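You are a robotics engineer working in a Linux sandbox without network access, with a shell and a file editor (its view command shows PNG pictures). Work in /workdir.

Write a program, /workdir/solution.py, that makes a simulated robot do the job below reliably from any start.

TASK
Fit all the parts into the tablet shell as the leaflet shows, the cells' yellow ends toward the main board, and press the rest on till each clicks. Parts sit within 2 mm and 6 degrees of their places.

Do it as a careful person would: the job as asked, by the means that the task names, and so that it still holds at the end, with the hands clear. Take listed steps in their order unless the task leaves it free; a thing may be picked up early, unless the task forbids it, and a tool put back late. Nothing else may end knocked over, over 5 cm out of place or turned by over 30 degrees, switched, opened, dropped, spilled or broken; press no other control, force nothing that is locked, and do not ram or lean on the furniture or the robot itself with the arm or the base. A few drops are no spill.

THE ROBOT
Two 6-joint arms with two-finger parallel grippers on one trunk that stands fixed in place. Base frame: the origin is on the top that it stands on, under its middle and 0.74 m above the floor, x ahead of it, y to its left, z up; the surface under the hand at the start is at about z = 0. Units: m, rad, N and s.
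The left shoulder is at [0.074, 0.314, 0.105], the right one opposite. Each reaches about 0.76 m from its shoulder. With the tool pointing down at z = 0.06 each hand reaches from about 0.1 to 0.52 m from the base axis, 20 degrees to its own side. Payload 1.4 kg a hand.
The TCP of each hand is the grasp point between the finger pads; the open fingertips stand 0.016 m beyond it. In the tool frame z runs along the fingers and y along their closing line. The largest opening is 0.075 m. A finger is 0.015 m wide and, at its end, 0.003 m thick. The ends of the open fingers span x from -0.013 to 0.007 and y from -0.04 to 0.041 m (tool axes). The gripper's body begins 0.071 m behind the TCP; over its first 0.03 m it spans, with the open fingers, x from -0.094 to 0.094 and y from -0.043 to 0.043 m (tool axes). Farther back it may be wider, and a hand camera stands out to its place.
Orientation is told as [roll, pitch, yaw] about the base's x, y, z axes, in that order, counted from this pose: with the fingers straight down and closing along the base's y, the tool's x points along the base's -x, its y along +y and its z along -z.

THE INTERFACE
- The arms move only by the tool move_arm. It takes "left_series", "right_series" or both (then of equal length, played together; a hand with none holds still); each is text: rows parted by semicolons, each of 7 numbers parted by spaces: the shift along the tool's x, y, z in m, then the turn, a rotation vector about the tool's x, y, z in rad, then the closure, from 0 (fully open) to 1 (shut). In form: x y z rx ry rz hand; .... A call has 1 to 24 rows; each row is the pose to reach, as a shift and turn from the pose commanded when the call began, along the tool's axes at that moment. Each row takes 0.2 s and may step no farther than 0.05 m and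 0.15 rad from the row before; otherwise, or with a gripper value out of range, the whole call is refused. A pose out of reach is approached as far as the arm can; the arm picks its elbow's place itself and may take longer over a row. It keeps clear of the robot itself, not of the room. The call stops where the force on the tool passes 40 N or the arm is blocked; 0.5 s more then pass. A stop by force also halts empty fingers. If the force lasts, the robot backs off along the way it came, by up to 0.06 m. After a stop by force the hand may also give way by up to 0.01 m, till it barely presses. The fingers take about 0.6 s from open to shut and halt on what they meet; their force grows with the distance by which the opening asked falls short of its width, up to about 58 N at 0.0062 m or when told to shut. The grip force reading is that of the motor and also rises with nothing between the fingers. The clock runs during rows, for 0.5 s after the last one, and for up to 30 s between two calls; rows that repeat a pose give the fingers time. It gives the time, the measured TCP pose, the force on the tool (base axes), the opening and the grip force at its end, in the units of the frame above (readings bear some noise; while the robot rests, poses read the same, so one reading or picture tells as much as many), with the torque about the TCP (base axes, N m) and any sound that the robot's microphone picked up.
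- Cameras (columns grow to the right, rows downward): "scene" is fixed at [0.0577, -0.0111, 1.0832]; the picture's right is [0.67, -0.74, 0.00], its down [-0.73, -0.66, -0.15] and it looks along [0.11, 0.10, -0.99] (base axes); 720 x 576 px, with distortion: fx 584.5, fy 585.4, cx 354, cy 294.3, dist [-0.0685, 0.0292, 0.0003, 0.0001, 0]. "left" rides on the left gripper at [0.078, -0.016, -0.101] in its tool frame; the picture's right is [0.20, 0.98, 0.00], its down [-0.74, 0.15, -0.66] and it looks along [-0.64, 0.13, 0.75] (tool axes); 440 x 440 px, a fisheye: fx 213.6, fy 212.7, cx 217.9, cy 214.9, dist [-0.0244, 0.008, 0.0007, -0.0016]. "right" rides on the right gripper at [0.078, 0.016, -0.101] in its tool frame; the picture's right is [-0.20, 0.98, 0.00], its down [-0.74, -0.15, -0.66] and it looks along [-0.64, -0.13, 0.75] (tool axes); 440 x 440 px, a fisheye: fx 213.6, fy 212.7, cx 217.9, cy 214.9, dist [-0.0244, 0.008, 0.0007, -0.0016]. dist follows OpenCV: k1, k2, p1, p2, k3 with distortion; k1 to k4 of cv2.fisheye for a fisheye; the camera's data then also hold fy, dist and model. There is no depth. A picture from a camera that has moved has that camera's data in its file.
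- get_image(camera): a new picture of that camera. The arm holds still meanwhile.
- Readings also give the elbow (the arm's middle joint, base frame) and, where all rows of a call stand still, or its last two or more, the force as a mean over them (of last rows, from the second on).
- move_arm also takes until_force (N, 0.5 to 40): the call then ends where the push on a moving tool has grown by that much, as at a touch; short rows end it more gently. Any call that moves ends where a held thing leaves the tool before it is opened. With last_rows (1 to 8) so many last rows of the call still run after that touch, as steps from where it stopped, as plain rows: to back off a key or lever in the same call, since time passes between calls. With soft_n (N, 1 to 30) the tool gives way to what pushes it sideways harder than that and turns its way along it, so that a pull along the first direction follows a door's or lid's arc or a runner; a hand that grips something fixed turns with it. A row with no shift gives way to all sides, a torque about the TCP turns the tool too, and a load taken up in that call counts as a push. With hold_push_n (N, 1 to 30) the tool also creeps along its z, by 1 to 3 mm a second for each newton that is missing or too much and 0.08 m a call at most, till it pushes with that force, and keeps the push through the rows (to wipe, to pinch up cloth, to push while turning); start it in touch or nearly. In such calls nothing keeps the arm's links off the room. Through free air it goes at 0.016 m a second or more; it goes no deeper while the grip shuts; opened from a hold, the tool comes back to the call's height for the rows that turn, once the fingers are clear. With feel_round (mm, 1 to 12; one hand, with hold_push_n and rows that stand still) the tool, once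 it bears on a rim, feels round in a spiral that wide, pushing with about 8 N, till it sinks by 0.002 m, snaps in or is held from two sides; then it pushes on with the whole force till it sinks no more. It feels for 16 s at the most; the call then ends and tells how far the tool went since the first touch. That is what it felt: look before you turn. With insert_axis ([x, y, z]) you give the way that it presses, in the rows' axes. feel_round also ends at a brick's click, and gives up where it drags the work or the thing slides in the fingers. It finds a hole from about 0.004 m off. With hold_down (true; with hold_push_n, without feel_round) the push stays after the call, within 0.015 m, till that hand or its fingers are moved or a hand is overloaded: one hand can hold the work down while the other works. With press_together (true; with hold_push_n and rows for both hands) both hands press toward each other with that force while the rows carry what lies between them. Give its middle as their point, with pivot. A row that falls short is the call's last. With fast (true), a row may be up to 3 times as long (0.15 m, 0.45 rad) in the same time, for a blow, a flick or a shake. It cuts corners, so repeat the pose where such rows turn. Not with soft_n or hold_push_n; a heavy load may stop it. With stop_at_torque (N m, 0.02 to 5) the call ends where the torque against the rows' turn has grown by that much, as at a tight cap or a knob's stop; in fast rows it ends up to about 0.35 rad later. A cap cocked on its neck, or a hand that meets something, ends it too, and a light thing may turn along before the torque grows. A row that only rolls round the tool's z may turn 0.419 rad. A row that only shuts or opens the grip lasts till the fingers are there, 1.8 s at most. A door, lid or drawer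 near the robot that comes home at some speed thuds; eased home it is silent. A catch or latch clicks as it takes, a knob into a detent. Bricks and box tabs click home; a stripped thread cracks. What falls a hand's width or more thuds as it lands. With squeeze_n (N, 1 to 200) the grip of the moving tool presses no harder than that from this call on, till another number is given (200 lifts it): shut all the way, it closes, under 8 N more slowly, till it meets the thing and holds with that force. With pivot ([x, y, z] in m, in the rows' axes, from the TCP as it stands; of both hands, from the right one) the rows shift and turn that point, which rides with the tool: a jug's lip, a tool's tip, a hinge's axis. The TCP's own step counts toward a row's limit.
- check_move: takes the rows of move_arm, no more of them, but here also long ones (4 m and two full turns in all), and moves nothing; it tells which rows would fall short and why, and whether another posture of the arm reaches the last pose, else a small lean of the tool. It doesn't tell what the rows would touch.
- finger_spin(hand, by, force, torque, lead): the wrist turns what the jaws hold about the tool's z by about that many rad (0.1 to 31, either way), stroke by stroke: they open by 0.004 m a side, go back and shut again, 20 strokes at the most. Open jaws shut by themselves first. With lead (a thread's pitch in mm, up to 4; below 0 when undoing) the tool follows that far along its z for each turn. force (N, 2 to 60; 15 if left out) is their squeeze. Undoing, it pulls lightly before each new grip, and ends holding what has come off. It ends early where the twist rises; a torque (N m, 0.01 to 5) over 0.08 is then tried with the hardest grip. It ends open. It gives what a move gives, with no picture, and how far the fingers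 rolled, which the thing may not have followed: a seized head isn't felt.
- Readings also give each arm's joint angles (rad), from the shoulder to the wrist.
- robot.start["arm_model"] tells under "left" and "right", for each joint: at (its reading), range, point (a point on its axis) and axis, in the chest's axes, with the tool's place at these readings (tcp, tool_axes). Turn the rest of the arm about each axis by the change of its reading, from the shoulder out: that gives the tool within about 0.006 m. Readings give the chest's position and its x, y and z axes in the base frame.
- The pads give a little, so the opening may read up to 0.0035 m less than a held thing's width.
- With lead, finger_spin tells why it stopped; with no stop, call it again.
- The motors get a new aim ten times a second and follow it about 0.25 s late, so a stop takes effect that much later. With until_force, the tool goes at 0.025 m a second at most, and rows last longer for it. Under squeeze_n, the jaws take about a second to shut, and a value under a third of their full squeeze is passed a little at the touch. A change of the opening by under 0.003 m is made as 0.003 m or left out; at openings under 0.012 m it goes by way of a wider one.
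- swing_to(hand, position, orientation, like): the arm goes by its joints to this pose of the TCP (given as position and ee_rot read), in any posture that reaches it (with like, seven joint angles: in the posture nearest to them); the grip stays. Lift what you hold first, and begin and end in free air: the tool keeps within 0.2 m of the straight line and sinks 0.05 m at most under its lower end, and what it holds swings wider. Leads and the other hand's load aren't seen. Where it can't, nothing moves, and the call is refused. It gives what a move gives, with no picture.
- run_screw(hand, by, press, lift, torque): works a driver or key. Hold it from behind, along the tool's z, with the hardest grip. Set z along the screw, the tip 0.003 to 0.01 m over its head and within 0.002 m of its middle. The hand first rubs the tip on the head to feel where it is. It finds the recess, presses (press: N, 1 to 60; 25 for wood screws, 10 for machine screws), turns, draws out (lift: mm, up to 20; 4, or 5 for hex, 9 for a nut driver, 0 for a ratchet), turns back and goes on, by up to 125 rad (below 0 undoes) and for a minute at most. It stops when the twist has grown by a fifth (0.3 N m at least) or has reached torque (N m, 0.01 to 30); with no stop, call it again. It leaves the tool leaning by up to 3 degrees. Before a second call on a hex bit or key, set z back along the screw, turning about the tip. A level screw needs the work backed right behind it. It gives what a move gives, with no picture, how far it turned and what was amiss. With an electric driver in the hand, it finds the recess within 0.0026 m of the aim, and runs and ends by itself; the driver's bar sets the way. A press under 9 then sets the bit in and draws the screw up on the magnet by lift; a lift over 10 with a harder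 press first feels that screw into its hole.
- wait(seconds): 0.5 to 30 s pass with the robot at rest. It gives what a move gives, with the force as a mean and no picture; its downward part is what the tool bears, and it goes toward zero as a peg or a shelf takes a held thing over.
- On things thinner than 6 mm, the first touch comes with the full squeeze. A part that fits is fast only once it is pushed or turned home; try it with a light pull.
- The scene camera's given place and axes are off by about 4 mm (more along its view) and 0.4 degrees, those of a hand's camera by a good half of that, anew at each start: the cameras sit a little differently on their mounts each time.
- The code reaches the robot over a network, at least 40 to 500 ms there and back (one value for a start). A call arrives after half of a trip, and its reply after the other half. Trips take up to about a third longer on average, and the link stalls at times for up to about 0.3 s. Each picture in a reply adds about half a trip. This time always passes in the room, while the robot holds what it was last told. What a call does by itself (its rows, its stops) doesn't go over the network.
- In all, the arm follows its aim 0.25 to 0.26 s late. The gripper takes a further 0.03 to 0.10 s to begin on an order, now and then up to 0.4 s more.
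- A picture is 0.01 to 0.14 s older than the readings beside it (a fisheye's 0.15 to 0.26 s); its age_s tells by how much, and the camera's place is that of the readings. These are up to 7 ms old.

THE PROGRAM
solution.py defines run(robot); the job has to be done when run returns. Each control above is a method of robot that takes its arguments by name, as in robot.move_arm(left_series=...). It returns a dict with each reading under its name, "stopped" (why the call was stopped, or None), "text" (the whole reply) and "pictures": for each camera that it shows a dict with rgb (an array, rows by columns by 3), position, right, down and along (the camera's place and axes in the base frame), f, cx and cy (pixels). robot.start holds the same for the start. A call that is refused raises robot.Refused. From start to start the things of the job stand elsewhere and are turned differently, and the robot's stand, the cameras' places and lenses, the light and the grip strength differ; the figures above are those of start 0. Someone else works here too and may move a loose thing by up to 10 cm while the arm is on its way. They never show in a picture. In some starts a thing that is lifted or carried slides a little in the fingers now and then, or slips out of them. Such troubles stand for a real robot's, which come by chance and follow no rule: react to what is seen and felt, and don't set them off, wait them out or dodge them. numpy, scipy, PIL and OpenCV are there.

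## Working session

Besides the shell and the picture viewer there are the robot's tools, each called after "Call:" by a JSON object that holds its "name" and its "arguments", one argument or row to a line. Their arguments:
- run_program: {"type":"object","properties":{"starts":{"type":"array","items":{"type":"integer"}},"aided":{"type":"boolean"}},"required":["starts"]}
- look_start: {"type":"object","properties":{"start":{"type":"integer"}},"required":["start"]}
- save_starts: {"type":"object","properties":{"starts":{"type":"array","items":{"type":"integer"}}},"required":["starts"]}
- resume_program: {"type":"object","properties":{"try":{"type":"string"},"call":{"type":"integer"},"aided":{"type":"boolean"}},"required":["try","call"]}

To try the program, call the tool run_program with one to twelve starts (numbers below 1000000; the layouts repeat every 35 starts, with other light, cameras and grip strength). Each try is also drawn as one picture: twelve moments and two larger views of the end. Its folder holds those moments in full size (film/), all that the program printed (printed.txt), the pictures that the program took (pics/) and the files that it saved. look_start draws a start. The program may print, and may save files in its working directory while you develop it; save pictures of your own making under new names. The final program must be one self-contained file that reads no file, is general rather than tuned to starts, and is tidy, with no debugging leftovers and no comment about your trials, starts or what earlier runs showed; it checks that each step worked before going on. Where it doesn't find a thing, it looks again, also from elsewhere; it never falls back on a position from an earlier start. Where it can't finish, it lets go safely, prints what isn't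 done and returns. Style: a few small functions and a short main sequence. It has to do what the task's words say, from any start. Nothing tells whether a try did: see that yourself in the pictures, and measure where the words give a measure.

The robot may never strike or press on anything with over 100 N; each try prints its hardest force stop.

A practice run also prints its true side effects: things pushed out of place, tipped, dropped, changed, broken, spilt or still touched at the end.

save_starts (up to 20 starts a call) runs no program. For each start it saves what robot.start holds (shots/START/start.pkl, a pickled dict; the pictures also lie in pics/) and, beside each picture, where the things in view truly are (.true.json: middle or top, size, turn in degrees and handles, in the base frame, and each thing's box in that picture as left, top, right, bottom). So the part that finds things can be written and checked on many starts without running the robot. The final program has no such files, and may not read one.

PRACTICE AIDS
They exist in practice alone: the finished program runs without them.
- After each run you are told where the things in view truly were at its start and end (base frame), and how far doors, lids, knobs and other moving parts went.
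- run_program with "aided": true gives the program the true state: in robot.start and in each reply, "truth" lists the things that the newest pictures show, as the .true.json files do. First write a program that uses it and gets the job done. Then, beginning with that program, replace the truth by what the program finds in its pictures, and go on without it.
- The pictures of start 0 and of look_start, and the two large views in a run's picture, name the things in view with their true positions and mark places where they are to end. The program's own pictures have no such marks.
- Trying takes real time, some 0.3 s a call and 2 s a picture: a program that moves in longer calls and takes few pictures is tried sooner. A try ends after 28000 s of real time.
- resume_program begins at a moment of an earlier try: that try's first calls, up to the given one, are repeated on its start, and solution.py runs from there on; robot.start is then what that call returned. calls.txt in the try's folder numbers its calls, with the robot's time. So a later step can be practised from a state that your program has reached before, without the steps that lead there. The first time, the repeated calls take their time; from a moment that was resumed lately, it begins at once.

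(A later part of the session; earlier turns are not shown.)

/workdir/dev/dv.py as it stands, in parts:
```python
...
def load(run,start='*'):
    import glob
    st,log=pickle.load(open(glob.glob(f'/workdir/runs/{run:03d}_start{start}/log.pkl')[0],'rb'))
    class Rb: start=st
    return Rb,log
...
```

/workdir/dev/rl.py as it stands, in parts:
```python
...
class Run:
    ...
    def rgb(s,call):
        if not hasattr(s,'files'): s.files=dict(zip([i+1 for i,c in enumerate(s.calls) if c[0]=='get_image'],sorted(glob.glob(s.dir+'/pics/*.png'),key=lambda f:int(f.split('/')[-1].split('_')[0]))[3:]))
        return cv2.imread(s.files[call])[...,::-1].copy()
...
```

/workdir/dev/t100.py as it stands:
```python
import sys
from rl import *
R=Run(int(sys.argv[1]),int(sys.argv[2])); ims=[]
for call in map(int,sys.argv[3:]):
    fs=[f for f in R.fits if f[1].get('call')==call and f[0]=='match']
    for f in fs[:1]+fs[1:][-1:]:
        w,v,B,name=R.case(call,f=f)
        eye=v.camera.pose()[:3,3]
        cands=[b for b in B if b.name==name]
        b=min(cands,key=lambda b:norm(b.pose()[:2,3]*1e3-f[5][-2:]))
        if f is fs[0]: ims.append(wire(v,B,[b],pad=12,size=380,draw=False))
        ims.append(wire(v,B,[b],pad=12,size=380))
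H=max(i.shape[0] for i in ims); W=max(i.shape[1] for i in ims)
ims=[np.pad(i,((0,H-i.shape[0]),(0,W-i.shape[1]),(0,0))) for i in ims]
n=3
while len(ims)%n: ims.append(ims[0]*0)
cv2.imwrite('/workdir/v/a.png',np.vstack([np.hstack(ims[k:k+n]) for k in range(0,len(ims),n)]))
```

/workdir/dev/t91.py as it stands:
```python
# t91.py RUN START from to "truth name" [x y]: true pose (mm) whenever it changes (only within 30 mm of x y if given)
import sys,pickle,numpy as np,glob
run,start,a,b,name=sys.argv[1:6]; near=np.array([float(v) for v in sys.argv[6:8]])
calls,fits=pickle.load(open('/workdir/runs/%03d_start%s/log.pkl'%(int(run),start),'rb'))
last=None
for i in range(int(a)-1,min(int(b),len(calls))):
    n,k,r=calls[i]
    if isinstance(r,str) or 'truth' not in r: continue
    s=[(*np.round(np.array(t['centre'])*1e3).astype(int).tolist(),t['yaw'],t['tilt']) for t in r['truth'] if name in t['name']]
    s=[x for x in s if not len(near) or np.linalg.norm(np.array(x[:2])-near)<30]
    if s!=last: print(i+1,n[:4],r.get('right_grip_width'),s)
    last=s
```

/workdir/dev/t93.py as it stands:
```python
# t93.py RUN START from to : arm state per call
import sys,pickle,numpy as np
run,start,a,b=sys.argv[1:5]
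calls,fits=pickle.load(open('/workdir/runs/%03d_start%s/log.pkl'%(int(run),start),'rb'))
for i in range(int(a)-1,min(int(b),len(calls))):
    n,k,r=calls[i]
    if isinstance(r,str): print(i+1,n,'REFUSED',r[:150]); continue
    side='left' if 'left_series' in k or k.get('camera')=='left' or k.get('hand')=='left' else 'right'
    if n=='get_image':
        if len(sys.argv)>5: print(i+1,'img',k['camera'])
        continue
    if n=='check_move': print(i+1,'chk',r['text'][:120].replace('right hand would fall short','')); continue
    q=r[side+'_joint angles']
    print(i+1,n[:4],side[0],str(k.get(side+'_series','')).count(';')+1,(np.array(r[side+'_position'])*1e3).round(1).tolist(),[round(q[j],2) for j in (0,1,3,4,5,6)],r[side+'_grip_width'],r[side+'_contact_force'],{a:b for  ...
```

Call:
{"name": "run_program", "arguments": {
  "starts": [326,350,353,320,321,322],
  "aided": true
}}

```text
start 326: the program ran to its end; ended at 2680 s after 2109 calls; force stops 1, the hardest at 63 N; side effects: none; picture: runs/039_start326/film.png
truly, at the start (base frame, m): battery cell middle [0.418, 0.173, 0.002], turned -93.0 degrees; battery cell middle [0.367, 0.075, 0.009], turned 71.0 degrees; main board middle [0.141, -0.447, 0.009], turned 47.0 degrees; short ribbon middle [0.176, -0.482, 0.013], turned -93.0 degrees; short ribbon middle [0.173, -0.526, 0.013], turned -93.0 degrees; speaker box middle [0.23, 0.144, 0.015], turned -101.0 degrees; speaker box middle [0.221, 0.101, 0.015], turned -101.0 degrees; speaker box middle [0.212, 0.058, 0.015], turned -101.0 degrees; speaker box middle [0.203, 0.015, 0.015], turned -101.0 degrees; large camera middle [0.148, 0.093, 0.015], turned -101.0 degrees; small camera middle [0.138, 0.044, 0.015], turned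 -101.0 degrees; vibration motor middle [0.158, 0.142, 0.014], turned -101.0 degrees; charging board middle [0.179, -0.416, 0.015], turned 87.0 degrees; long ribbon middle [0.308, -0.538, 0.013], turned -93.0 degrees; long shield can middle [0.244, -0.474, 0.013], turned -93.0 degrees; short shield can middle [0.248, -0.414, 0.013], turned -93.0 degrees
truly, at the end (base frame, m): battery cell middle [0.418, 0.173, 0.002], turned -93.0 degrees; battery cell middle [0.367, 0.075, 0.009], turned 71.0 degrees; main board middle [0.363, -0.21, 0.023], turned -91.0 degrees; short ribbon middle [0.176, -0.482, 0.013], turned -93.0 degrees; speaker box middle [0.23, 0.144, 0.015], turned -101.0 degrees; speaker box middle [0.221, 0.101, 0.015], turned -101.0 degrees; speaker box middle [0.212, 0.058, 0.015], turned -101.0 degrees; speaker box middle [0.203, 0.015, 0.015], turned -101.0 degrees; large camera middle [0.148, 0.093, 0.015], turned -101.0 degrees; small camera middle [0.138, 0.044, 0.015], turned -101.0 degrees; vibration motor middle [0.158, 0.142, 0.014], turned -101.0 degrees; charging board middle [0.358, -0.257, 0.023], turned -38.0 degrees; long ribbon middle [0.308, -0.538, 0.013], turned -93.0 degrees; long shield can middle [0.244, -0.473, 0.013], turned -93.0 degrees; short shield can middle [0.248, -0.414, 0.013], turned -93.0 degrees; copper heat spreader middle [0.296, -0.447, 0.013], turned -93.0 degrees
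Stopped, as the main board does not stay in its seat. Not fitted: cell, cell, speaker, speaker, speaker, speaker, motor, large camera, small camera, main board, spreader, long can, short can, charging board, short ribbon, short ribbon, long ribbon

start 350: the program ran to its end; ended at 1040 s after 866 calls; force stops 1, the hardest at 40 N; side effects: none; picture: runs/039_start350/film.png
truly, at the start (base frame, m): battery cell middle [0.433, 0.047, 0.002], turned 119.0 degrees; battery cell middle [0.334, 0.469, 0.009], turned -56.0 degrees; main board middle [0.17, -0.243, 0.006], turned 61.0 degrees; short ribbon middle [0.231, -0.194, 0.013], turned -108.0 degrees; short ribbon middle [0.217, -0.236, 0.013], turned -108.0 degrees; speaker box middle [0.255, 0.44, 0.015], turned -96.0 degrees; speaker box middle [0.251, 0.396, 0.015], turned -96.0 degrees; speaker box middle [0.246, 0.352, 0.015], turned -96.0 degrees; speaker box middle [0.242, 0.308, 0.015], turned -96.0 degrees; large camera middle [0.179, 0.381, 0.015], turned -96.0 degrees; small camera middle [0.174, 0.331, 0.015], turned -96.0 degrees; vibration motor middle [0.184, 0.431, 0.014], turned -96.0 degrees; charging board middle [0.251, -0.131, 0.014], turned 72.0 degrees; long ribbon middle [0.345, -0.281, 0.013], turned -108.0 degrees; long shield can middle [0.3, -0.203, 0.013], turned -108.0 degrees; short shield can middle [0.318, -0.146, 0.013], turned -108.0 degrees
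truly, at the end (base frame, m): battery cell middle [0.301, 0.13, 0.02], turned -90.0 degrees; battery cell middle [0.301, 0.05, 0.02], turned -90.0 degrees; main board middle [0.363, 0.09, 0.021], turned -90.0 degrees; short ribbon middle [0.341, 0.05, 0.024], turned -91.0 degrees; short ribbon middle [0.34, 0.13, 0.024], turned -90.0 degrees; speaker box middle [0.363, -0.009, 0.021], turned -90.0 degrees; speaker box middle [0.267, -0.009, 0.021], turned -90.0 degrees; speaker box middle [0.363, 0.189, 0.021], turned -90.0 degrees; speaker box middle [0.267, 0.189, 0.021], turned -90.0 degrees; large camera middle [0.365, 0.16, 0.021], turned -90.0 degrees; small camera middle [0.365, 0.02, 0.02], turned -90.0 degrees; vibration motor middle [0.315, 0.189, 0.02], turned -89.0 degrees; charging board middle [0.248, 0.09, 0.02], turned -90.0 degrees; long ribbon middle [0.302, 0.09, 0.024], turned -90.0 degrees; long shield can middle [0.369, 0.114, 0.023], turned -90.0 degrees; short shield can middle [0.369, 0.068, 0.023], turned -90.0 degrees

start 353: the program ran to its end; ended at 766 s after 693 calls; force stops 0; side effects: none; picture: runs/039_start353/film.png
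truly, at the start (base frame, m): battery cell middle [0.507, 0.432, 0.002], turned 119.0 degrees; battery cell middle [0.098, 0.112, 0.002], turned 153.0 degrees; main board middle [0.431, 0.08, 0.005], turned -51.0 degrees; short ribbon middle [0.212, -0.185, 0.013], turned -94.0 degrees; short ribbon middle [0.209, -0.229, 0.013], turned -94.0 degrees; speaker box middle [0.282, 0.421, 0.015], turned -95.0 degrees; speaker box middle [0.278, 0.377, 0.015], turned -95.0 degrees; speaker box middle [0.275, 0.333, 0.015], turned -95.0 degrees; speaker box middle [0.271, 0.289, 0.015], turned -95.0 degrees; large camera middle [0.207, 0.361, 0.015], turned -95.0 degrees; small camera middle [0.203, 0.311, 0.015], turned -95.0 degrees; vibration motor middle [0.211, 0.411, 0.014], turned -95.0 degrees; charging board middle [0.216, -0.12, 0.014], turned 86.0 degrees; long ribbon middle [0.343, -0.242, 0.013], turned -94.0 degrees; long shield can middle [0.28, -0.177, 0.013], turned -94.0 degrees; short shield can middle [0.284, -0.117, 0.013], turned -94.0 degrees
truly, at the end (base frame, m): battery cell middle [0.301, 0.05, 0.02], turned -90.0 degrees; battery cell middle [0.301, 0.13, 0.02], turned -90.0 degrees; main board middle [0.363, 0.09, 0.021], turned -90.0 degrees; short ribbon middle [0.34, 0.13, 0.024], turned -90.0 degrees; short ribbon middle [0.34, 0.05, 0.024], turned -90.0 degrees; speaker box middle [0.363, -0.009, 0.021], turned -90.0 degrees; speaker box middle [0.267, -0.009, 0.021], turned -90.0 degrees; speaker box middle [0.363, 0.189, 0.021], turned -90.0 degrees; speaker box middle [0.267, 0.189, 0.021], turned -90.0 degrees; large camera middle [0.365, 0.16, 0.021], turned -90.0 degrees; small camera middle [0.365, 0.02, 0.02], turned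 -90.0 degrees; vibration motor middle [0.315, 0.189, 0.02], turned -90.0 degrees; charging board middle [0.248, 0.09, 0.02], turned -91.0 degrees; long ribbon middle [0.302, 0.09, 0.024], turned -90.0 degrees; long shield can middle [0.369, 0.114, 0.023], turned -90.0 degrees; copper heat spreader middle [0.369, 0.093, 0.024], turned -90.0 degrees

start 320: the program ran to its end; ended at 922 s after 764 calls; force stops 0; side effects: none; picture: runs/039_start320/film.png
truly, at the start (base frame, m): battery cell middle [0.384, -0.037, 0.005], turned -31.0 degrees; battery cell middle [0.483, -0.129, 0.002], turned -32.0 degrees; main board middle [0.136, -0.611, 0.002], turned 101.0 degrees; short ribbon middle [0.275, -0.703, 0.013], turned -88.0 degrees; short ribbon middle [0.276, -0.747, 0.013], turned -88.0 degrees; speaker box middle [0.26, -0.044, 0.015], turned -107.0 degrees; speaker box middle [0.246, -0.086, 0.015], turned -107.0 degrees; speaker box middle [0.233, -0.128, 0.015], turned -107.0 degrees; speaker box middle [0.22, -0.17, 0.015], turned -107.0 degrees; large camera middle [0.173, -0.086, 0.015], turned -107.0 degrees; small camera middle [0.158, -0.134, 0.015], turned -107.0 degrees; vibration motor middle [0.188, -0.038, 0.014], turned -107.0 degrees; charging board middle [0.273, -0.637, 0.014], turned 92.0 degrees; long ribbon middle [0.411, -0.746, 0.013], turned -88.0 degrees; long shield can middle [0.342, -0.687, 0.013], turned -88.0 degrees; short shield can middle [0.34, -0.627, 0.013], turned -88.0 degrees
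truly, at the end (base frame, m): battery cell middle [0.301, -0.37, 0.02], turned -90.0 degrees; battery cell middle [0.301, -0.45, 0.02], turned -90.0 degrees; main board middle [0.363, -0.41, 0.021], turned -90.0 degrees; short ribbon middle [0.34, -0.45, 0.024], turned -90.0 degrees; short ribbon middle [0.341, -0.37, 0.024], turned -90.0 degrees; speaker box middle [0.363, -0.311, 0.021], turned -90.0 degrees; speaker box middle [0.267, -0.311, 0.021], turned -90.0 degrees; large camera middle [0.365, -0.34, 0.021], turned -90.0 degrees; vibration motor middle [0.315, -0.311, 0.02], turned -90.0 degrees; charging board middle [0.248, -0.41, 0.02], turned -89.0 degrees; long ribbon middle [0.302, -0.41, 0.024], turned -91.0 degrees; copper heat spreader middle [0.369, -0.407, 0.024], turned -90.0 degrees

start 321: the program ran to its end; ended at 805 s after 692 calls; force stops 0; side effects: none; picture: runs/039_start321/film.png
truly, at the start (base frame, m): battery cell middle [0.229, -0.008, 0.002], turned 104.0 degrees; battery cell middle [-0.044, -0.344, 0.002], turned -174.0 degrees; main board middle [0.054, -0.45, 0.002], turned 142.0 degrees; short ribbon middle [0.063, -0.713, 0.013], turned -98.0 degrees; short ribbon middle [0.057, -0.757, 0.013], turned -98.0 degrees; speaker box middle [0.22, -0.089, 0.015], turned -90.0 degrees; speaker box middle [0.22, -0.133, 0.015], turned -90.0 degrees; speaker box middle [0.22, -0.177, 0.015], turned -90.0 degrees; speaker box middle [0.22, -0.221, 0.015], turned -90.0 degrees; large camera middle [0.15, -0.155, 0.015], turned -90.0 degrees; small camera middle [0.15, -0.205, 0.015], turned -90.0 degrees; vibration motor middle [0.15, -0.105, 0.014], turned -90.0 degrees; charging board middle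 [0.072, -0.647, 0.014], turned 82.0 degrees; long ribbon middle [0.191, -0.778, 0.013], turned -98.0 degrees; long shield can middle [0.132, -0.709, 0.013], turned -98.0 degrees; short shield can middle [0.14, -0.65, 0.013], turned -98.0 degrees
truly, at the end (base frame, m): battery cell middle [0.201, -0.45, 0.02], turned -90.0 degrees; battery cell middle [0.201, -0.37, 0.02], turned -90.0 degrees; main board middle [0.263, -0.41, 0.021], turned -89.0 degrees; short ribbon middle [0.241, -0.45, 0.024], turned -90.0 degrees; short ribbon middle [0.24, -0.37, 0.024], turned -90.0 degrees; speaker box middle [0.167, -0.509, 0.021], turned -90.0 degrees; speaker box middle [0.263, -0.509, 0.021], turned -90.0 degrees; large camera middle [0.265, -0.34, 0.021], turned -91.0 degrees; small camera middle [0.265, -0.48, 0.02], turned -90.0 degrees; charging board middle [0.148, -0.41, 0.02], turned -90.0 degrees; long ribbon middle [0.202, -0.411, 0.024], turned -90.0 degrees; copper heat spreader middle [0.269, -0.407, 0.024], turned -90.0 degrees; leaflet middle [0.451, -0.491, 0.133], turned -93.0 degrees

start 322: the program ran to its end; ended at 200 s after 96 calls; force stops 0; side effects: none; picture: runs/039_start322/film.png
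truly, at the start (base frame, m): battery cell middle [0.423, -0.077, 0.006], turned 64.0 degrees; battery cell middle [0.214, -0.029, 0.006], turned 174.0 degrees; main board middle [0.358, -0.387, 0.014], turned 86.0 degrees; short ribbon middle [0.216, -0.373, 0.013], turned -90.0 degrees; short ribbon middle [0.216, -0.417, 0.013], turned -90.0 degrees; speaker box middle [0.241, 0.247, 0.015], turned -69.0 degrees; speaker box middle [0.257, 0.206, 0.015], turned -69.0 degrees; speaker box middle [0.272, 0.165, 0.015], turned -69.0 degrees; speaker box middle [0.287, 0.123, 0.015], turned -69.0 degrees; large camera middle [0.199, 0.161, 0.015], turned -69.0 degrees; small camera middle [0.216, 0.114, 0.015], turned -69.0 degrees; vibration motor middle [0.181, 0.207, 0.014], turned -69.0 degrees; charging board middle [0.215, -0.307, 0.014], turned 90.0 degrees; long ribbon middle [0.351, -0.421, 0.013], turned -90.0 degrees; long shield can middle [0.284, -0.36, 0.013], turned -90.0 degrees; short shield can middle [0.283, -0.3, 0.013], turned -90.0 degrees
truly, at the end (base frame, m): battery cell middle [0.423, -0.077, 0.006], turned 64.0 degrees; battery cell middle [0.214, -0.029, 0.006], turned 174.0 degrees; main board middle [0.358, -0.387, 0.014], turned 86.0 degrees; short ribbon middle [0.216, -0.373, 0.013], turned -90.0 degrees; short ribbon middle [0.216, -0.417, 0.013], turned -90.0 degrees; speaker box middle [0.241, 0.247, 0.015], turned -69.0 degrees; speaker box middle [0.257, 0.206, 0.015], turned -69.0 degrees; speaker box middle [0.272, 0.165, 0.015], turned -69.0 degrees; speaker box middle [0.287, 0.123, 0.015], turned -69.0 degrees; large camera middle [0.199, 0.161, 0.015], turned -69.0 degrees; small camera middle [0.216, 0.114,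 0.015], turned -69.0 degrees; charging board middle [0.215, -0.307, 0.014], turned 90.0 degrees; long ribbon middle [0.351, -0.421, 0.013], turned -90.0 degrees; long shield can middle [0.284, -0.36, 0.013], turned -90.0 degrees; short shield can middle [0.283, -0.3, 0.013], turned -90.0 degrees; copper heat spreader middle [0.333, -0.33, 0.013], turned -90.0 degrees
Stopped, as the cell is not found. Not fitted: cell, cell, speaker, speaker, speaker, speaker, motor, large camera, small camera, main board, spreader, long can, short can, charging board, short ribbon, short ribbon, long ribbon
```

```bash
cd /workdir && python3 ls.py 039 350 353 320 321 | cut -c1-260; grep -v "^            \." runs/039_start322/log.txt | cut -c1-150 | head; grep "match cell" runs/039_start322/log.txt | awk '{s=$4*$6*$7; if (s>0.2) print s,$0}' | cut -c1-100 | sort -r | head -20
```

```text
320 | 7:mabo R2 b f | 173:mo R1 cdspP+ | 572:lori R10 c !left LOST f | 723:sp R4 cdpP+ END764
321 | 18:mabo R3 !chk R3 cdpP+ | 102:ce R8 cd+ | 372:sp R7 cd !chkppppppppsppP+ | 453:loca R2 cdsP+ | 654:sp R2 cdP+ END692
350 | 7:mabo R6 !chk R6 R7 !chk R7 c | 33:mabo R7 cdpP+ | 75:chbo R3 cdpppppP+ | 136:ce L3 L3 ctd+ | 246:laca L2 !chk L2 cdpP+ | 293:smca chk*4 L9 c~~ !forced | 571:loca R6 cdspP+ | 820:sp R5 cdpP+ END866
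353 | 225:smca L5 !chk L5 !chk L6 c~~~d | 654:sp R5 cdP+ END693
   5    2 found shell score 0.78 [ 312.88 -103.74    0.01] -89.91276856441294
   6    2 scene [ 312.78 -103.75    0.01] -89.89922813948783
   7    2 found cell score 0.68 [211.67 -26.02  -0.52] 171.27825511030247
   7    2    settled [-8.63  0.46]
   7    2 found main board score 0.70 [ 366.67 -397.21    0.07] 86.28918601764582
  12   24 found right tray score 0.69 [ 293.02 -349.15   -0.24] -89.94839546835922
  28   59 found left tray score 0.87 [274.85 191.9    0.18] -69.37040289136304
  96  199 END cpu 73.01069838
0.6808             . match cell 0.74 80 0.92 1.00 212 -26
0.46816             . match cell 0.70 82 0.88 0.76 209 -23
0.372             . match cell 0.93 41 0.80 0.50 423 -78
0.35424             . match cell 0.90 40 0.82 0.48 422 -79
0.35235             . match cell 0.87 52 0.90 0.45 422 -73
0.34992             . match cell 0.90 40 0.81 0.48 417 -75
0.34545             . match cell 0.75 75 0.47 0.98 589 468
0.335984             . match cell 0.88 40 0.83 0.46 418 -76
0.32384             . match cell 0.88 40 0.80 0.46 424 -73
0.31816             . match cell 0.97 35 0.80 0.41 422 -78
0.3162             . match cell 0.62 54 0.51 1.00 375 169
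0.22176             . match cell 0.88 49 0.90 0.28 416 -73
0.21888             . match cell 0.48 32 0.76 0.60 197 433
0.20736             . match cell 0.32 36 0.80 0.81 185 416
0.207             . match cell 0.90 41 0.92 0.25 421 -77
```

View /workdir/runs/039_start322/film.png

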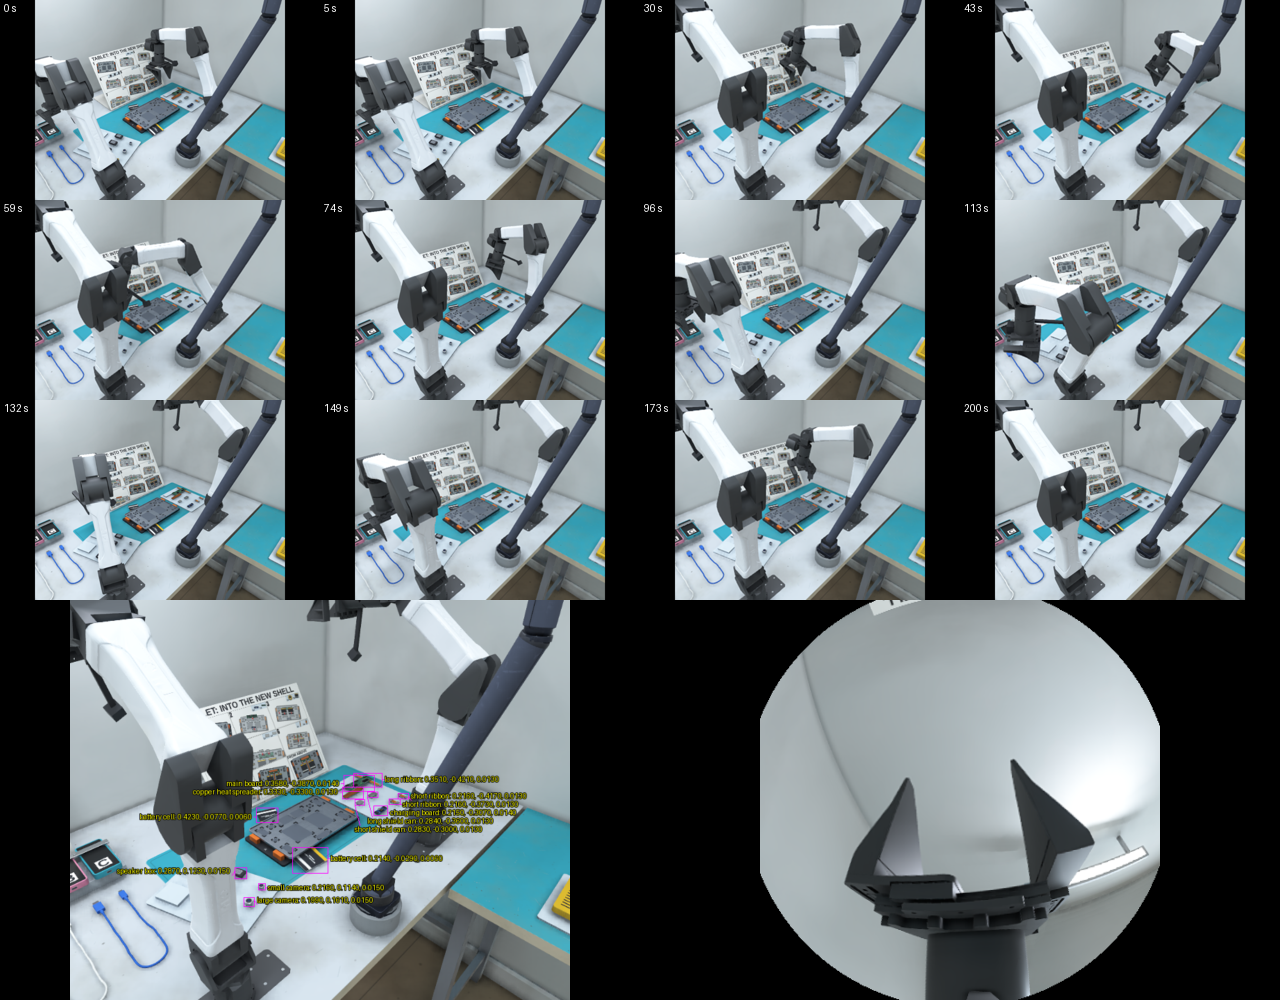

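```bash
cd /workdir && cat src/p4_vision.py | sed -n 150,281p; python3 - <<'E'
import pickle,numpy as np
calls,fits=pickle.load(open('/workdir/runs/039_start322/log.pkl','rb'))
last=None
for what,pic,gain,pose,name,a,bodies in fits:
    if pic.get('call')!=last and what=='track':
        last=pic.get('call'); print(last,(pose[:3,3]*1e3).round(),pose[:3,2].round(1),name,np.round(a,2))
    if what=='match' and name=='cell' and abs(a[-2]-423)<25 and abs(a[-1]+77)<25: print('      ',np.round(a,2))
E
```

```text
        front = self.body_of[np.where(depth[:, 1:] < depth[:, :-1], face[:, 1:], face[:, :-1])]
        jump = (face[:, 1:] != face[:, :-1]) * (abs(np.diff(paint[..., 0])) + paint[:, 1:, 3] + paint[:, :-1, 3])
        faces += (RIDGE * (jump * np.where(front != self.owner[:, None], 2, .1))[:, None] ** 2) @ RIDGE.T
        faces += (BEND * (SOFT * jump[:, None]) ** 2) @ BEND.T
        shade, grain = np.exp(-.5 * ((TAPS[:, None] - TAPS) / 4) ** 2), 6 * np.eye(len(TAPS))
        level, hue = mean[..., :1], mean[..., 1:]
        bright = faces + .04 * level @ level.transpose(0, 2, 1) + .01 * level.mean(1)[:, None] ** 2 * shade + grain
        tint = .1 * faces + .05 * hue @ hue.transpose(0, 2, 1) + 9 * shade + grain
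        return mean, inv(bright).astype(np.float32), inv(tint).astype(np.float32)

    def compare(self, reach, step):
        """Likelihood of each edge point lying at each shift across its edge."""
        view, (mean, bright, tint) = self.view, self.expect()
        rays = self.rays(np.arange(TAPS[0] - reach, TAPS[-1] + reach + 1e-6, step))
        along = np.cross(unit(self.points), self.across)[:, None] / view.focal
        seen = sum(view.sample(view.ycc, rays + side * along, cv2.INTER_CUBIC) for side in (-.8, .8)) / 2
        self.shifts = np.arange(-reach, reach + 1e-6, step)
        seen = seen[:, np.arange(len(self.shifts))[:, None] + np.round((TAPS - TAPS[0]) / step).astype(int)]
        miss = seen - mean[:, None]
        cost = sum(((miss[..., c] @ w) * miss[..., c]).sum(-1) for c, w in enumerate((bright, tint, tint)))
        contrast = np.minimum(seen.var(2).sum(-1), np.minimum(self.contrast / 4, CAP)[:, None])
        self.like = ((contrast + 20) / (cost + 12)) ** 6
        self.like /= self.like.max(1, keepdims=True)
        self.colours = seen[:, len(self.shifts) // 2].mean(1), mean.mean(1)

    def pull(self, shift, sigma):
        """Slope and curvature of each point's blurred log-likelihood, outliers discounted."""
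        miss = (self.shifts - shift[:, None]) / sigma
        mass = self.like * np.exp(-.5 * miss * miss)
        total = mass.sum(1) + 1e-9
        inlier = total / (total + .2 * sigma / (self.shifts[1] - self.shifts[0]) * self.like.mean(1))
        mean = (mass * miss).sum(1) / total
        self.good = inlier * np.clip(1 - (mass * miss * miss).sum(1) / total + mean * mean, .1, 1)
        return inlier * mean / sigma, self.good / sigma ** 2

    def support(self, *bodies):
        """Share of the bodies' edge points that lie on a matching edge, and their number."""
        own = np.isin(self.owner, [b for b, body in enumerate(self.bodies) if body in bodies])
        return (self.good[own] > .3).sum() / (own.sum() + 1), own.sum()

    def under(self, body):
        """For each edge point, whether a body would hide it and the pixel on either side."""
        return Sketch(self.view, [body]).cast(self.rays(np.array([-1., 0, 1])), 3)[0] > 0

    def bareness(self, body):
        """Share of the edges under a body that show as if it weren't there."""
        hidden = self.under(body).all(1)
        return (self.good[hidden] > .3).sum() / (hidden.sum() + 2)

    def novelty(self, body, known):
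        """How little of a body's match another sketch, which lacks it, explains as well."""
        shared = known.length @ (known.under(body).any(1) & (known.good > .3)) / (self.length @ (self.good > .3) + 1)
        return max(0, 1 - shared) * np.clip((.95 - known.bareness(body)) / .3, 0, 1)

    def likeness(self, body):
        """How much of the body's visible surface, and of its worst large patch, has its colours; and how much is visible."""
        view, b = self.view, self.bodies.index(body)
        corners, ticks = np.concatenate([solid.corners for solid in body.solids]), np.linspace(.05, .95, 20)
        grid = corners.min(0) + np.ptp(corners, axis=0) * [(x, y, .8) for x in ticks for y in ticks]
        rays = unit(apply(self.poses[b], grid))[:, None] + CROSS / view.focal
        face = self.cast(rays, 3)[0]
        middle, inside = face[:, 2], view.sample(view.free, rays, cv2.INTER_NEAREST).all(1)
        shown = (self.body_of[face] == b).all(1) & inside
        if shown.sum() < 20:
            return 0, 0
        seen, face = view.sample(view.ycc, rays)[shown, 2], face[shown]
        paint, blend = self.paints[face].mean(1), self.paints[face].std(1)
        light = np.clip(seen[:, :1] / paint[:, :1], .4, 1.5)
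        hue = norm(seen[:, 1:] - light * paint[:, 1:3], axis=1) - norm(blend[:, 1:3], axis=1)
        alike = hue < 10 + .4 * light[:, 0] * norm(paint[:, 1:3], axis=1)
        alike &= abs(seen[:, 0] - paint[:, 0]) < 10 + 1.8 * paint[:, 3] + .3 * paint[:, 0] + blend[:, 0]
        alike |= seen[:, 0] > GLARE
        count = np.bincount(face[:, 2])
        worst = min((np.bincount(face[:, 2], alike) / np.maximum(count, 1))[count >= 16], default=1)
        colour = ((seen * paint[:, :3])[:, 1:].sum(1).mean() + 25) / ((light * paint[:, 1:3] ** 2).sum(1).mean() + 25)
        return alike.mean() * min(1, .2 + 2 * worst) * np.clip(2 * colour, 0, 1), (self.body_of[middle] == b).mean() * inside.mean()


def rough_fit(world, sketch, state, tries=1200):
    """Draw poses from their uncertainty and close in on those whose edges run along the picture's."""
    view, motions, sight = sketch.view, sketch.motions(world), unit(sketch.points)
    along, pixels = np.cross(sight, sketch.across), view.project(sight)
    value, vector = np.linalg.eigh(motions @ world.cov @ motions.T)
    vector, size = vector[:, value > 1e-10], np.sqrt(value[value > 1e-10])
    steps = [view.project(sight + way / view.focal) - pixels for way in (sketch.across, along)]
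    flow = sum(step[:, :, None] * (sketch.slopes(way) @ (vector * size))[:, None]
               for step, way in zip(steps, (sketch.across, along))).reshape(2 * len(sight), -1)
    angle = 2 * np.arctan2(steps[1][:, 1], steps[1][:, 0])
    want = -np.c_[np.cos(angle), np.sin(angle)].astype(np.float32)
    now = vector.T @ motions @ state / size
    mean, cov, best = now, np.eye(len(now)), now[None]
    for _ in range(8):
        spread = np.sqrt((flow @ cov * flow).sum() / len(flow))
        if spread < 1:
            break
        draws = np.r_[best[:1], RANDOM.multivariate_normal(mean, cov, tries, method='eigh')]
        spots = ((draws - now) @ flow.T).reshape(len(draws), -1, 2).astype(np.float32) + pixels
        lines = cv2.GaussianBlur(view.lines, (0, 0), np.clip(spread / 4, 1, 5))
        score = np.einsum('hij,ij->h', cv2.remap(lines, spots, None, cv2.INTER_NEAREST), want)
        best = draws[np.argsort(-score)[:tries // 50]]
        mean, cov = best.mean(0), .15 * cov + 1.2 * np.atleast_2d(np.cov(best.T))
    return world.cov @ motions.T @ (vector / size) @ best[:5].mean(0)


def fit(world, view, bodies, wanted, rough=1, stages=STAGES):
    """Update the belief so that the wanted bodies' edges match the picture; the other bodies only hide them."""
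    state = np.zeros(len(world.cov))
    for stage in [None] * rough + stages:
        sketch = Sketch(view, bodies)
        if not (wanted and sketch.trace(wanted)):
            world.shift(-state)
            return None
        if stage is None:
            new = rough_fit(world, sketch, state)
        else:
            sketch.compare(*stage[:2])
            motions, slopes = sketch.motions(world), sketch.slopes(sketch.across)
            gain, now, shift = world.cov @ motions.T, motions @ state, np.zeros(len(slopes))
            prior = motions @ gain
            for sigma in stage[2]:
                slope, weight = sketch.pull(shift, sigma)
                info = TRUST * (slopes.T * weight) @ slopes
                solve = inv(np.eye(len(prior)) + info @ prior)
                answer = solve @ (TRUST * slopes.T @ (slope + weight * shift) + info @ now)
                shift = slopes @ (prior @ answer - now)
            new = gain @ answer
        world.shift(new - state)
        state = new
    world.cov -= gain @ solve @ info @ gain.T
    world.cov = (world.cov + world.cov.T) / 2
    sketch.shift = shift
    return sketch
6 [-307.  485.  619.] [ 0.6 -0.6 -0.5] shell [  0.79 489.  ]
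7 [-307.  485.  619.] [ 0.6 -0.6 -0.5] shell [  0.8 489. ]
       [  0.88  40.     0.8    0.46 423.83 -73.48]
       [ 8.2000e-01  3.8000e+01  7.8000e-01  2.6000e-01  4.1923e+02 -7.0410e+01]
12 [  95. -126.  230.] [ 0.9  0.1 -0.5] shell [  0.92 603.  ]
15 [ 298. -238.  217.] [ 0.9 -0.  -0.5] shell [  0.92 408.  ]
       [  0.87  52.     0.9    0.45 421.71 -73.5 ]
18 [  -9. -116.  178.] [ 0.9  0.1 -0.5] shell [  0.89 383.  ]
21 [  90. -363.  208.] [ 0.9  0.1 -0.4] shell [  0.9 468. ]
22 [-307.  481.  619.] [ 0.6 -0.6 -0.5] shell [  0.87 488.  ]
       [  0.93  41.     0.8    0.5  422.97 -78.13]
25 [249.  36. 193.] [ 0.8 -0.3 -0.5] shell [  0.93 858.  ]
       [ 9.000e-01  4.100e+01  9.200e-01  2.500e-01  4.214e+02 -7.660e+01]
28 [183.  51. 197.] [ 0.8  0.3 -0.5] shell [  0.92 448.  ]
       [ 9.7000e-01  3.5000e+01  8.0000e-01  4.1000e-01  4.2201e+02 -7.7550e+01]
31 [141.  47. 203.] [ 0.4  0.8 -0.4] left tray [  0.73 178.  ]
34 [ 268. -429.  205.] [ 0.7  0.3 -0.6] shell [  0.92 485.  ]
35 [-308.  481.  619.] [ 0.6 -0.6 -0.5] shell [  0.84 489.  ]
       [  0.9   40.     0.82   0.48 422.12 -78.62]
38 [ -17. -456.  202.] [ 0.8 -0.5 -0.5] right tray [  0.72 156.  ]
44 [296. 282. 234.] [ 0.6  0.4 -0.6] left tray [ 0.99 94.  ]
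47 [332. 220. 192.] [ 0.9  0.2 -0.5] left tray [ 0.97 71.  ]
50 [  3. 113. 192.] [ 0.9 -0.1 -0.5] shell [  0.78 347.  ]
51 [-314.  478.  619.] [ 0.6 -0.6 -0.5] shell [3.50e-01 4.88e+02]
54 [180. 237. 193.] [ 0.3  0.8 -0.5] left tray [ 0.79 81.  ]
58 [ 70. 166. 222.] [ 0.4 -0.8 -0.5] shell [  0.73 393.  ]
61 [ 14. 177. 204.] [ 0.7 -0.3 -0.7] shell [  0.73 178.  ]
64 [318. 120. 166.] [ 0.9  0.2 -0.5] left tray [  0.84 101.  ]
65 [-317.  476.  620.] [ 0.6 -0.6 -0.5] shell [  0.85 488.  ]
       [  0.88  40.     0.83   0.46 417.53 -75.72]
68 [ -37. -127.  174.] [ 0.7  0.  -0.7] shell [ 0.83 81.  ]
71 [156. 322. 232.] [ 0.7  0.5 -0.6] left tray [  0.86 128.  ]
77 [ 258. -428.  188.] [ 0.2 -0.9 -0.5] right tray [ 0.29 13.  ]
80 [ 105. -299.  206.] [ 0.3 -0.8 -0.6] right tray [  0.83 139.  ]
81 [-317.  476.  621.] [ 0.6 -0.6 -0.5] shell [  0.87 489.  ]
       [  0.9   40.     0.81   0.48 416.7  -75.17]
84 [ 244. -167.  216.] [ 0.8 -0.4 -0.5] shell [  0.94 476.  ]
       [ 8.8000e-01  4.9000e+01  9.0000e-01  2.8000e-01  4.1563e+02 -7.3130e+01]
87 [108. -75. 210.] [ 0.6 -0.5 -0.6] shell [  0.93 618.  ]
90 [ 345. -383.  209.] [ 0.5 -0.6 -0.6] right tray [ 0.87 45.  ]
93 [ 137. -399.  204.] [-0.6 -0.4 -0.7] right tray [ 0.92 12.  ]
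```

```bash
cd /workdir && awk '$1>=293 && $1<=345' runs/039_start350/log.txt | grep -v "^            \." | cut -c1-170 | tail -22; python3 dev/t93.py 039 350 310 332 | cut -c1-200;  awk '$1>=225 && $1<=275' runs/039_start353/log.txt | grep -v "^            \." | cut -c1-150 | tail -18; python3 dev/t93.py 039 353 243 252 | cut -c1-200
```

```text
 297  370   plan 9.8 left lean 0.48 (1, 0, np.True_) False [-120.   -104.78    0.  ]
 304  384    miss [-0.33 -0.14  1.99  4.88  3.26  2.45] 0.92
 306  385    miss [-0.08 -0.29  0.91  7.3   6.23 -2.53] 0.89
 307  388    closed 0.01 [  0.46  -1.06  -1.57 -11.53  -1.2    8.19] plan z 3.2 [-0.4 -0.4  0.1]
 308  388    clasp [-0.02  0.84  1.6  11.4  -1.28  0.29]
 311  394    in hand [ -0.08   0.8    1.74  17.74 -10.05   1.13] release 0.0033 0.76
 313  396    miss [ 1.26 -0.18  0.99 -2.94 -0.12 -1.4 ] 0.00
 315  398    miss [ 0.81  0.45  2.63 -1.43  1.84 -2.28] 0.00
 317  399    miss [ 0.73  0.43  2.68 -1.34  0.96 -3.34] 0.00
 319  401    miss [ 0.86  0.45  2.52  1.19 -4.61 -3.06] 0.00
 321  403    miss [ 0.67  0.41  2.52  1.23 -5.7  -4.56] 0.00
 323  404    miss [ 0.69  0.41  2.59  1.37 -6.2  -4.7 ] 0.00
 324  406    late [ 0.01 -0.03 -0.02  0.04 -0.02 -0.01]
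 328  409    in hand [ -0.12   0.78   1.88  18.58 -14.42   2.42] release 0.0033 0.76
 330  411    miss [ -0.87  -2.33  -0.9  -10.56  -1.72   6.99] 0.00
 332  412    miss [-0.77 -1.41 -1.12  3.26  5.72  2.13] 0.00
 334  414    miss [-0.85  0.16  1.9   6.6   9.15  5.55] 0.00
 336  416    miss [-0.89  0.03  2.64  0.57  6.23  4.43] 0.00
 338  417    miss [-0.95  0.02  2.71  0.46  6.37  3.83] 0.00
 340  419    miss [-0.98  0.02  2.67  0.53  6.81  3.65] 0.00
 341  420    late [-0.01 -0.04 -0.03  0.03  0.02  0.02]
 345  424    in hand [ -0.13   0.76   2.    18.3  -13.94   3.8 ] release 0.0033 0.80
310 move l 18 [203.6, 199.0, 43.6] [0.97, 0.19, 2.13, 1.22, 1.82, -0.5] 0.01 [0.4, 0.5, -0.1]  
312 move l 2 [198.9, 197.7, 21.6] [0.99, 0.23, 2.19, 1.13, 1.82, -0.49] 0.01 [1.4, 0.5, 0.6]  
314 move l 2 [199.9, 198.2, 18.0] [0.99, 0.24, 2.19, 1.11, 1.82, -0.49] 0.0099 [-2.0, -0.3, 4.7]  
316 move l 2 [200.1, 198.3, 18.0] [0.99, 0.24, 2.19, 1.11, 1.82, -0.49] 0.0099 [-1.8, -1.1, 4.5]  
318 move l 2 [200.1, 198.5, 17.8] [0.98, 0.24, 2.19, 1.11, 1.81, -0.5] 0.0099 [-2.4, -0.8, 6.1]  
320 move l 2 [200.2, 198.5, 17.7] [0.98, 0.24, 2.19, 1.11, 1.81, -0.5] 0.0099 [-2.5, -0.7, 8.2]  
322 move l 2 [200.2, 198.6, 17.6] [0.98, 0.24, 2.19, 1.11, 1.81, -0.5] 0.0099 [-3.2, -1.8, 9.5]  
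324 move l 2 [200.1, 198.6, 17.5] [0.98, 0.24, 2.19, 1.11, 1.81, -0.5] 0.0099 [-2.8, -1.6, 11.4]  
325 move l 3 [200.1, 198.6, 17.5] [0.98, 0.24, 2.19, 1.11, 1.81, -0.5] 0.0099 [-4.5, -2.3, 10.7]  
326 swin l 1 [200.1, 198.0, 18.2] [0.98, 0.24, 2.19, 1.11, 1.81, -0.5] 0.01 [0.4, -1.0, 0.0]  
327 move l 1 [203.8, 198.8, 41.9] [0.97, 0.2, 2.14, 1.21, 1.83, -0.49] 0.01 [-0.8, -0.1, -0.4]  
329 move l 2 [201.3, 200.4, 19.2] [0.98, 0.25, 2.19, 1.12, 1.83, -0.49] 0.0099 [-0.8, 0.2, 7.7]  
331 move l 2 [200.9, 199.0, 19.4] [0.99, 0.23, 2.19, 1.11, 1.82, -0.49] 0.01 [0.9, -1.1, -0.1]  
 237  274    closed 0.0101 [  0.16  -0.54  -0.78  -6.3   -2.89 -10.05] plan z 1.8 [1.1 0.8 0.9]
 238  274    clasp [-0.03  0.19  0.84  9.19 -1.44  0.12]
 241  277    in hand [-0.07  0.15  0.77 13.85 -7.48 -0.05] release 0.0036387131882104186 0.39
 243  279    miss [-0.66 -0.78  0.04 -3.4   2.71 -3.25] 0.00
 245  281    miss [ -0.79  -3.08   3.5  -10.16   3.18   1.32] 0.00
 247  282    miss [ -1.32  -4.66   2.58 -15.42   4.25   0.78] 0.00
 248  283    late [ 0.   -0.01  0.01  0.04 -0.01 -0.  ]
 252  286    in hand [ -0.12   0.14   0.79  15.65 -12.53  -0.52] release 0.0037576724859972373 0.54
 254  288    miss [-0.19 -0.59  0.08 -3.96  0.03  2.6 ] 0.00
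 255  289    late [-0.   -0.01 -0.01  0.04 -0.01  0.  ]
 259  292    in hand [ -0.15   0.12   0.81  18.02 -15.64  -1.25] release 0.0038813251350352665 0.46
 261  293    miss [-0.51  0.57  0.72  2.73  3.22  0.3 ] 0.00
 262  295    late [-0.   -0.01 -0.01  0.04 -0.    0.  ]
 265  298    drop [ -3.07  -8.1    4.92 -29.91   5.56  -2.02]
 268  300    lies [-191.47 -161.24  -17.59    8.56    2.46   12.07]
 268  300 PART small camera 1
 268  300   plan 1.8 left lean 0.00 (0, 0, np.False_) False [70. 50. 18.]
 275  308    miss [-0.77  1.51 -0.43 -4.13 18.47 -3.14] 0.70
244 move l 2 [211.3, 212.3, 25.8] [0.38, 0.11, 2.2, 1.08, 1.51, 0.34] 0.0101 [-1.0, 0.7, 3.5]  
246 move l 2 [210.3, 213.0, 24.7] [0.38, 0.11, 2.2, 1.08, 1.51, 0.34] 0.0101 [-0.5, 0.1, 1.6]  
248 move l 2 [210.0, 213.2, 24.4] [0.38, 0.12, 2.2, 1.08, 1.51, 0.34] 0.0101 [-1.3, 1.1, 2.6]  
249 move l 3 [209.9, 213.3, 24.5] [0.38, 0.12, 2.2, 1.08, 1.51, 0.34] 0.0101 [-1.0, 1.1, 1.5]  
250 swin l 1 [208.7, 213.6, 25.3] [0.38, 0.12, 2.2, 1.09, 1.5, 0.34] 0.0101 [-0.3, 0.7, -0.4]  
251 move l 1 [215.7, 211.4, 48.9] [0.38, 0.07, 2.13, 1.17, 1.51, 0.34] 0.0101 [1.0, 0.6, -1.5]  
```

```bash
cd /workdir && python3 dev/t91.py 039 350 306 362 "small camera" | cut -c1-100; awk '$1>=345 && $1<=375' runs/039_start350/log.txt | grep -v "^            \." | cut -c1-170 | head -14; python3 dev/t91.py 039 353 240 270 "small camera" | cut -c1-100; cd dev; rm -f ../v/a.png; python3 t100.py 039 350 315 | tail -3
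```

```text
306 get_ None [(174, 331, 15, -96.0, 0)]
307 move 0.0 [(173, 331, 15, -96.0, 0)]
309 move 0.0 [(172, 331, 49, -96.0, 0)]
310 move 0.0 [(213, 211, 34, -180.0, 1)]
312 move 0.0 [(209, 210, 12, 180.0, 1)]
314 move 0.0 [(210, 210, 9, 180.0, 1)]
327 move 0.0 [(213, 210, 32, -180.0, 2)]
329 move 0.0 [(211, 212, 10, -180.0, 2)]
331 move 0.0 [(211, 211, 10, -180.0, 2)]
332 get_ None [(211, 211, 10, 180.0, 2)]
333 move 0.0 [(211, 210, 8, -180.0, 2)]
337 move 0.0 [(211, 210, 9, -180.0, 2)]
339 move 0.0 [(211, 210, 8, -180.0, 2)]
341 move 0.0 [(211, 210, 8, 180.0, 2)]
343 swin 0.0 [(212, 210, 8, 180.0, 2)]
344 move 0.0 [(209, 209, 31, 180.0, 1)]
346 move 0.0 [(209, 212, 9, 180.0, 1)]
349 move 0.0 [(209, 213, 3, -177.0, 0)]
 345  424    in hand [ -0.13   0.76   2.    18.3  -13.94   3.8 ] release 0.0033 0.80
 346  425    ! move_arm ['stopped in row 2 (left hand): the force on the tool passed its limit at 40 N (the readings are from after the stop); the commanded pose is now t
 348  428    drop [ 2.35 -2.27  6.26 -6.11 -8.62  0.47]
 351  430    lies [ -192.6   -156.19   -16.92    -2.8     -3.83 -1561.61]
 351  430 PART small camera 1
 351  430   plan 1.8 left lean 0.00 (1, 0, np.False_) False [70. 50. 18.]
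 358  437    miss [ 1.94 -3.15  9.39 10.22  5.28  1.23] 0.50
 360  438    miss [ 0.03  1.99 -0.27 -7.32 11.24  2.2 ] 0.52
 362  440    miss [ 3.83 -3.31  2.14 11.73 13.16  1.  ] 0.54
 364  442    miss [-2.07  1.1   0.91 -5.84 -9.13  5.8 ] 0.62
 366  443    miss [ 1.5  -0.17  1.13  5.43 13.61 -8.75] 0.51
 368  445    miss [ 1.42 -0.02  1.    5.46  9.05  8.58] 0.50
 369  447    closed 0.0099 [ -2.69  -1.61  -1.31  -6.16   5.3  -11.14] plan z 0.7 [0.  1.  6.8]
 370  447    clasp [-0.02  1.11  1.17  7.91 -7.66  0.03]
240 move 0.0749 [(211, 211, 33, -90.0, 0)]
242 move 0.0749 [(209, 211, 12, -90.0, 1)]
244 move 0.0749 [(207, 211, 10, -90.0, 2)]
246 move 0.0749 [(206, 211, 9, -90.0, 2)]
248 move 0.0749 [(205, 212, 9, -90.0, 3)]
250 swin 0.0749 [(204, 212, 9, -90.0, 3)]
251 move 0.0749 [(212, 209, 33, -90.0, 1)]
253 move 0.0749 [(210, 210, 12, -90.0, 1)]
255 move 0.0749 [(206, 211, 10, -90.0, 2)]
257 swin 0.0749 [(205, 211, 9, -90.0, 3)]
258 move 0.0749 [(212, 209, 34, -90.0, 1)]
260 move 0.0749 [(211, 210, 13, -90.0, 2)]
262 move 0.0749 [(205, 211, 9, -90.0, 3)]
265 move 0.0749 [(203, 212, 8, -90.0, 3)]
266 move 0.0749 [(204, 211, 3, -90.0, 0)]Traceback (most recent call last):
  File "/workdir/dev/t100.py", line 13, in <module>
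    H=max(i.shape[0] for i in ims); W=max(i.shape[1] for i in ims)
ValueError: max() iterable argument is empty
```

View /workdir/v/a.png

```text
The path /workdir/v/a.png does not exist. Please provide a valid path.
```

```bash
cd /workdir && ls runs/039_start350/pics | wc -l; ls runs/039_start350/pics | sed -n 1,6p; ls runs/039_start350/film; cat dev/t100.py; grep -n "^ *3[12][0-9]\b" runs/039_start350/calls.txt | cut -c1-100 | head -5
```

```text
606
000_left.json
000_left.png
000_right.json
000_right.png
000_scene.json
000_scene.png
00_0s.png
01_34s.png
02_71s.png
03_129s.png
04_184s.png
05_263s.png
06_361s.png
07_496s.png
08_644s.png
09_801s.png
10_937s.png
11_1040s.png
import sys
from rl import *
R=Run(int(sys.argv[1]),int(sys.argv[2])); ims=[]
for call in map(int,sys.argv[3:]):
    fs=[f for f in R.fits if f[1].get('call')==call and f[0]=='match']
    for f in fs[:1]+fs[1:][-1:]:
        w,v,B,name=R.case(call,f=f)
        eye=v.camera.pose()[:3,3]
        cands=[b for b in B if b.name==name]
        b=min(cands,key=lambda b:norm(b.pose()[:2,3]*1e3-f[5][-2:]))
        if f is fs[0]: ims.append(wire(v,B,[b],pad=12,size=380,draw=False))
        ims.append(wire(v,B,[b],pad=12,size=380))
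H=max(i.shape[0] for i in ims); W=max(i.shape[1] for i in ims)
ims=[np.pad(i,((0,H-i.shape[0]),(0,W-i.shape[1]),(0,0))) for i in ims]
n=3
while len(ims)%n: ims.append(ims[0]*0)
cv2.imwrite('/workdir/v/a.png',np.vstack([np.hstack(ims[k:k+n]) for k in range(0,len(ims),n)]))
310:310 394.7 s move_arm
311:311 395.0 s get_image
312:312 396.4 s move_arm
313:313 396.7 s get_image
314:314 398.0 s move_arm
```

```bash
cd /workdir && cat dev/rl.py | head -50; python3 - <<'E'
import pickle,numpy as np,glob,cv2
calls,fits=pickle.load(open('/workdir/runs/039_start350/log.pkl','rb'))
n=sum(1 for c in calls[:323] if c[0]=='get_image')
print(n); fs=sorted(glob.glob('/workdir/runs/039_start350/pics/*.png')); 
c=[f for f in fs if int(f.split('/')[-1].split('_')[0]) in (n,323)]; print(c)
im=cv2.imread(c[0]); cv2.imwrite('/workdir/v/a.png',cv2.resize(im,None,fx=1.8,fy=1.8,interpolation=cv2.INTER_CUBIC))
E
```

```text
from dv import *
import core,glob,json
core.note=print; core.record=lambda *a:0
class Run:
    def __init__(s,run,start):
        s.dir=glob.glob(f'/workdir/runs/{run:03d}_start{start}')[0]; s.calls,s.fits=pickle.load(open(s.dir+'/log.pkl','rb'))
        s.by={}
        for f in s.fits: s.by[f[1].get('call',0)]=f
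    def rgb(s,call):
        if not hasattr(s,'files'): s.files=dict(zip([i+1 for i,c in enumerate(s.calls) if c[0]=='get_image'],sorted(glob.glob(s.dir+'/pics/*.png'),key=lambda f:int(f.split('/')[-1].split('_')[0]))[3:]))
        return cv2.imread(s.files[call])[...,::-1].copy()
    def truth(s,call): return s.calls[call-1][2].get('truth')
    def case(s,call,shapes=None,f=None):
        """world with camera fixed and each body free at its logged pose"""
        what,pic,gain,cam,name,a,bodies=f or s.by[call]; w=World(); C=Camera(w,None,cam,[0]*6); C.gain=gain; B=[]; k=-1
        for n,slot,pose,parent,local in bodies:
            b=Body(w,None,pose,[0]*6,finger_shape(k) if n=='finger' else (shapes or SHAPES)[n]); b.name=b.kind=n; b.was=parent; b.id=slot; B.append(b)
            if n=='finger': k=1
        return w,View({**pic,'rgb':s.rgb(call)},C),B,name
def wire(v,B,wanted,k=4,pad=14,bright=1,draw=True,size=None):
    sk=Sketch(v,B); sk.trace(wanted); sk.compare(2,.25); sk.pull(np.zeros(len(sk.points)),.5)
    uv=v.project(np.concatenate([apply(inv(v.camera.pose())@b.pose(),np.concatenate([s.corners for s in b.solids])) for b in wanted]))
    lo=np.maximum(0,uv.min(0)-pad).astype(int); hi=np.minimum(np.array(v.free.shape[::-1]),uv.max(0)+pad).astype(int)
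    if size: k=max(1,int(size/max(hi-lo)))
    return overlay(sk if draw else None,k,(*lo,*hi),v,bright)
108
[]Traceback (most recent call last):
  File "<stdin>", line 6, in <module>
IndexError: list index out of range
```

View /workdir/v/a.png

```text
The path /workdir/v/a.png does not exist. Please provide a valid path.
```

```bash
cd /workdir/dev && python3 - <<'E'
from rl import *
R=Run(39,350)
ims=[R.rgb(c)[...,::-1] for c in (311,323)]
cv2.imwrite('/workdir/v/a.png',cv2.resize(np.hstack(ims),None,fx=1.4,fy=1.4,interpolation=cv2.INTER_CUBIC))
E
```

```text
(no output)
```

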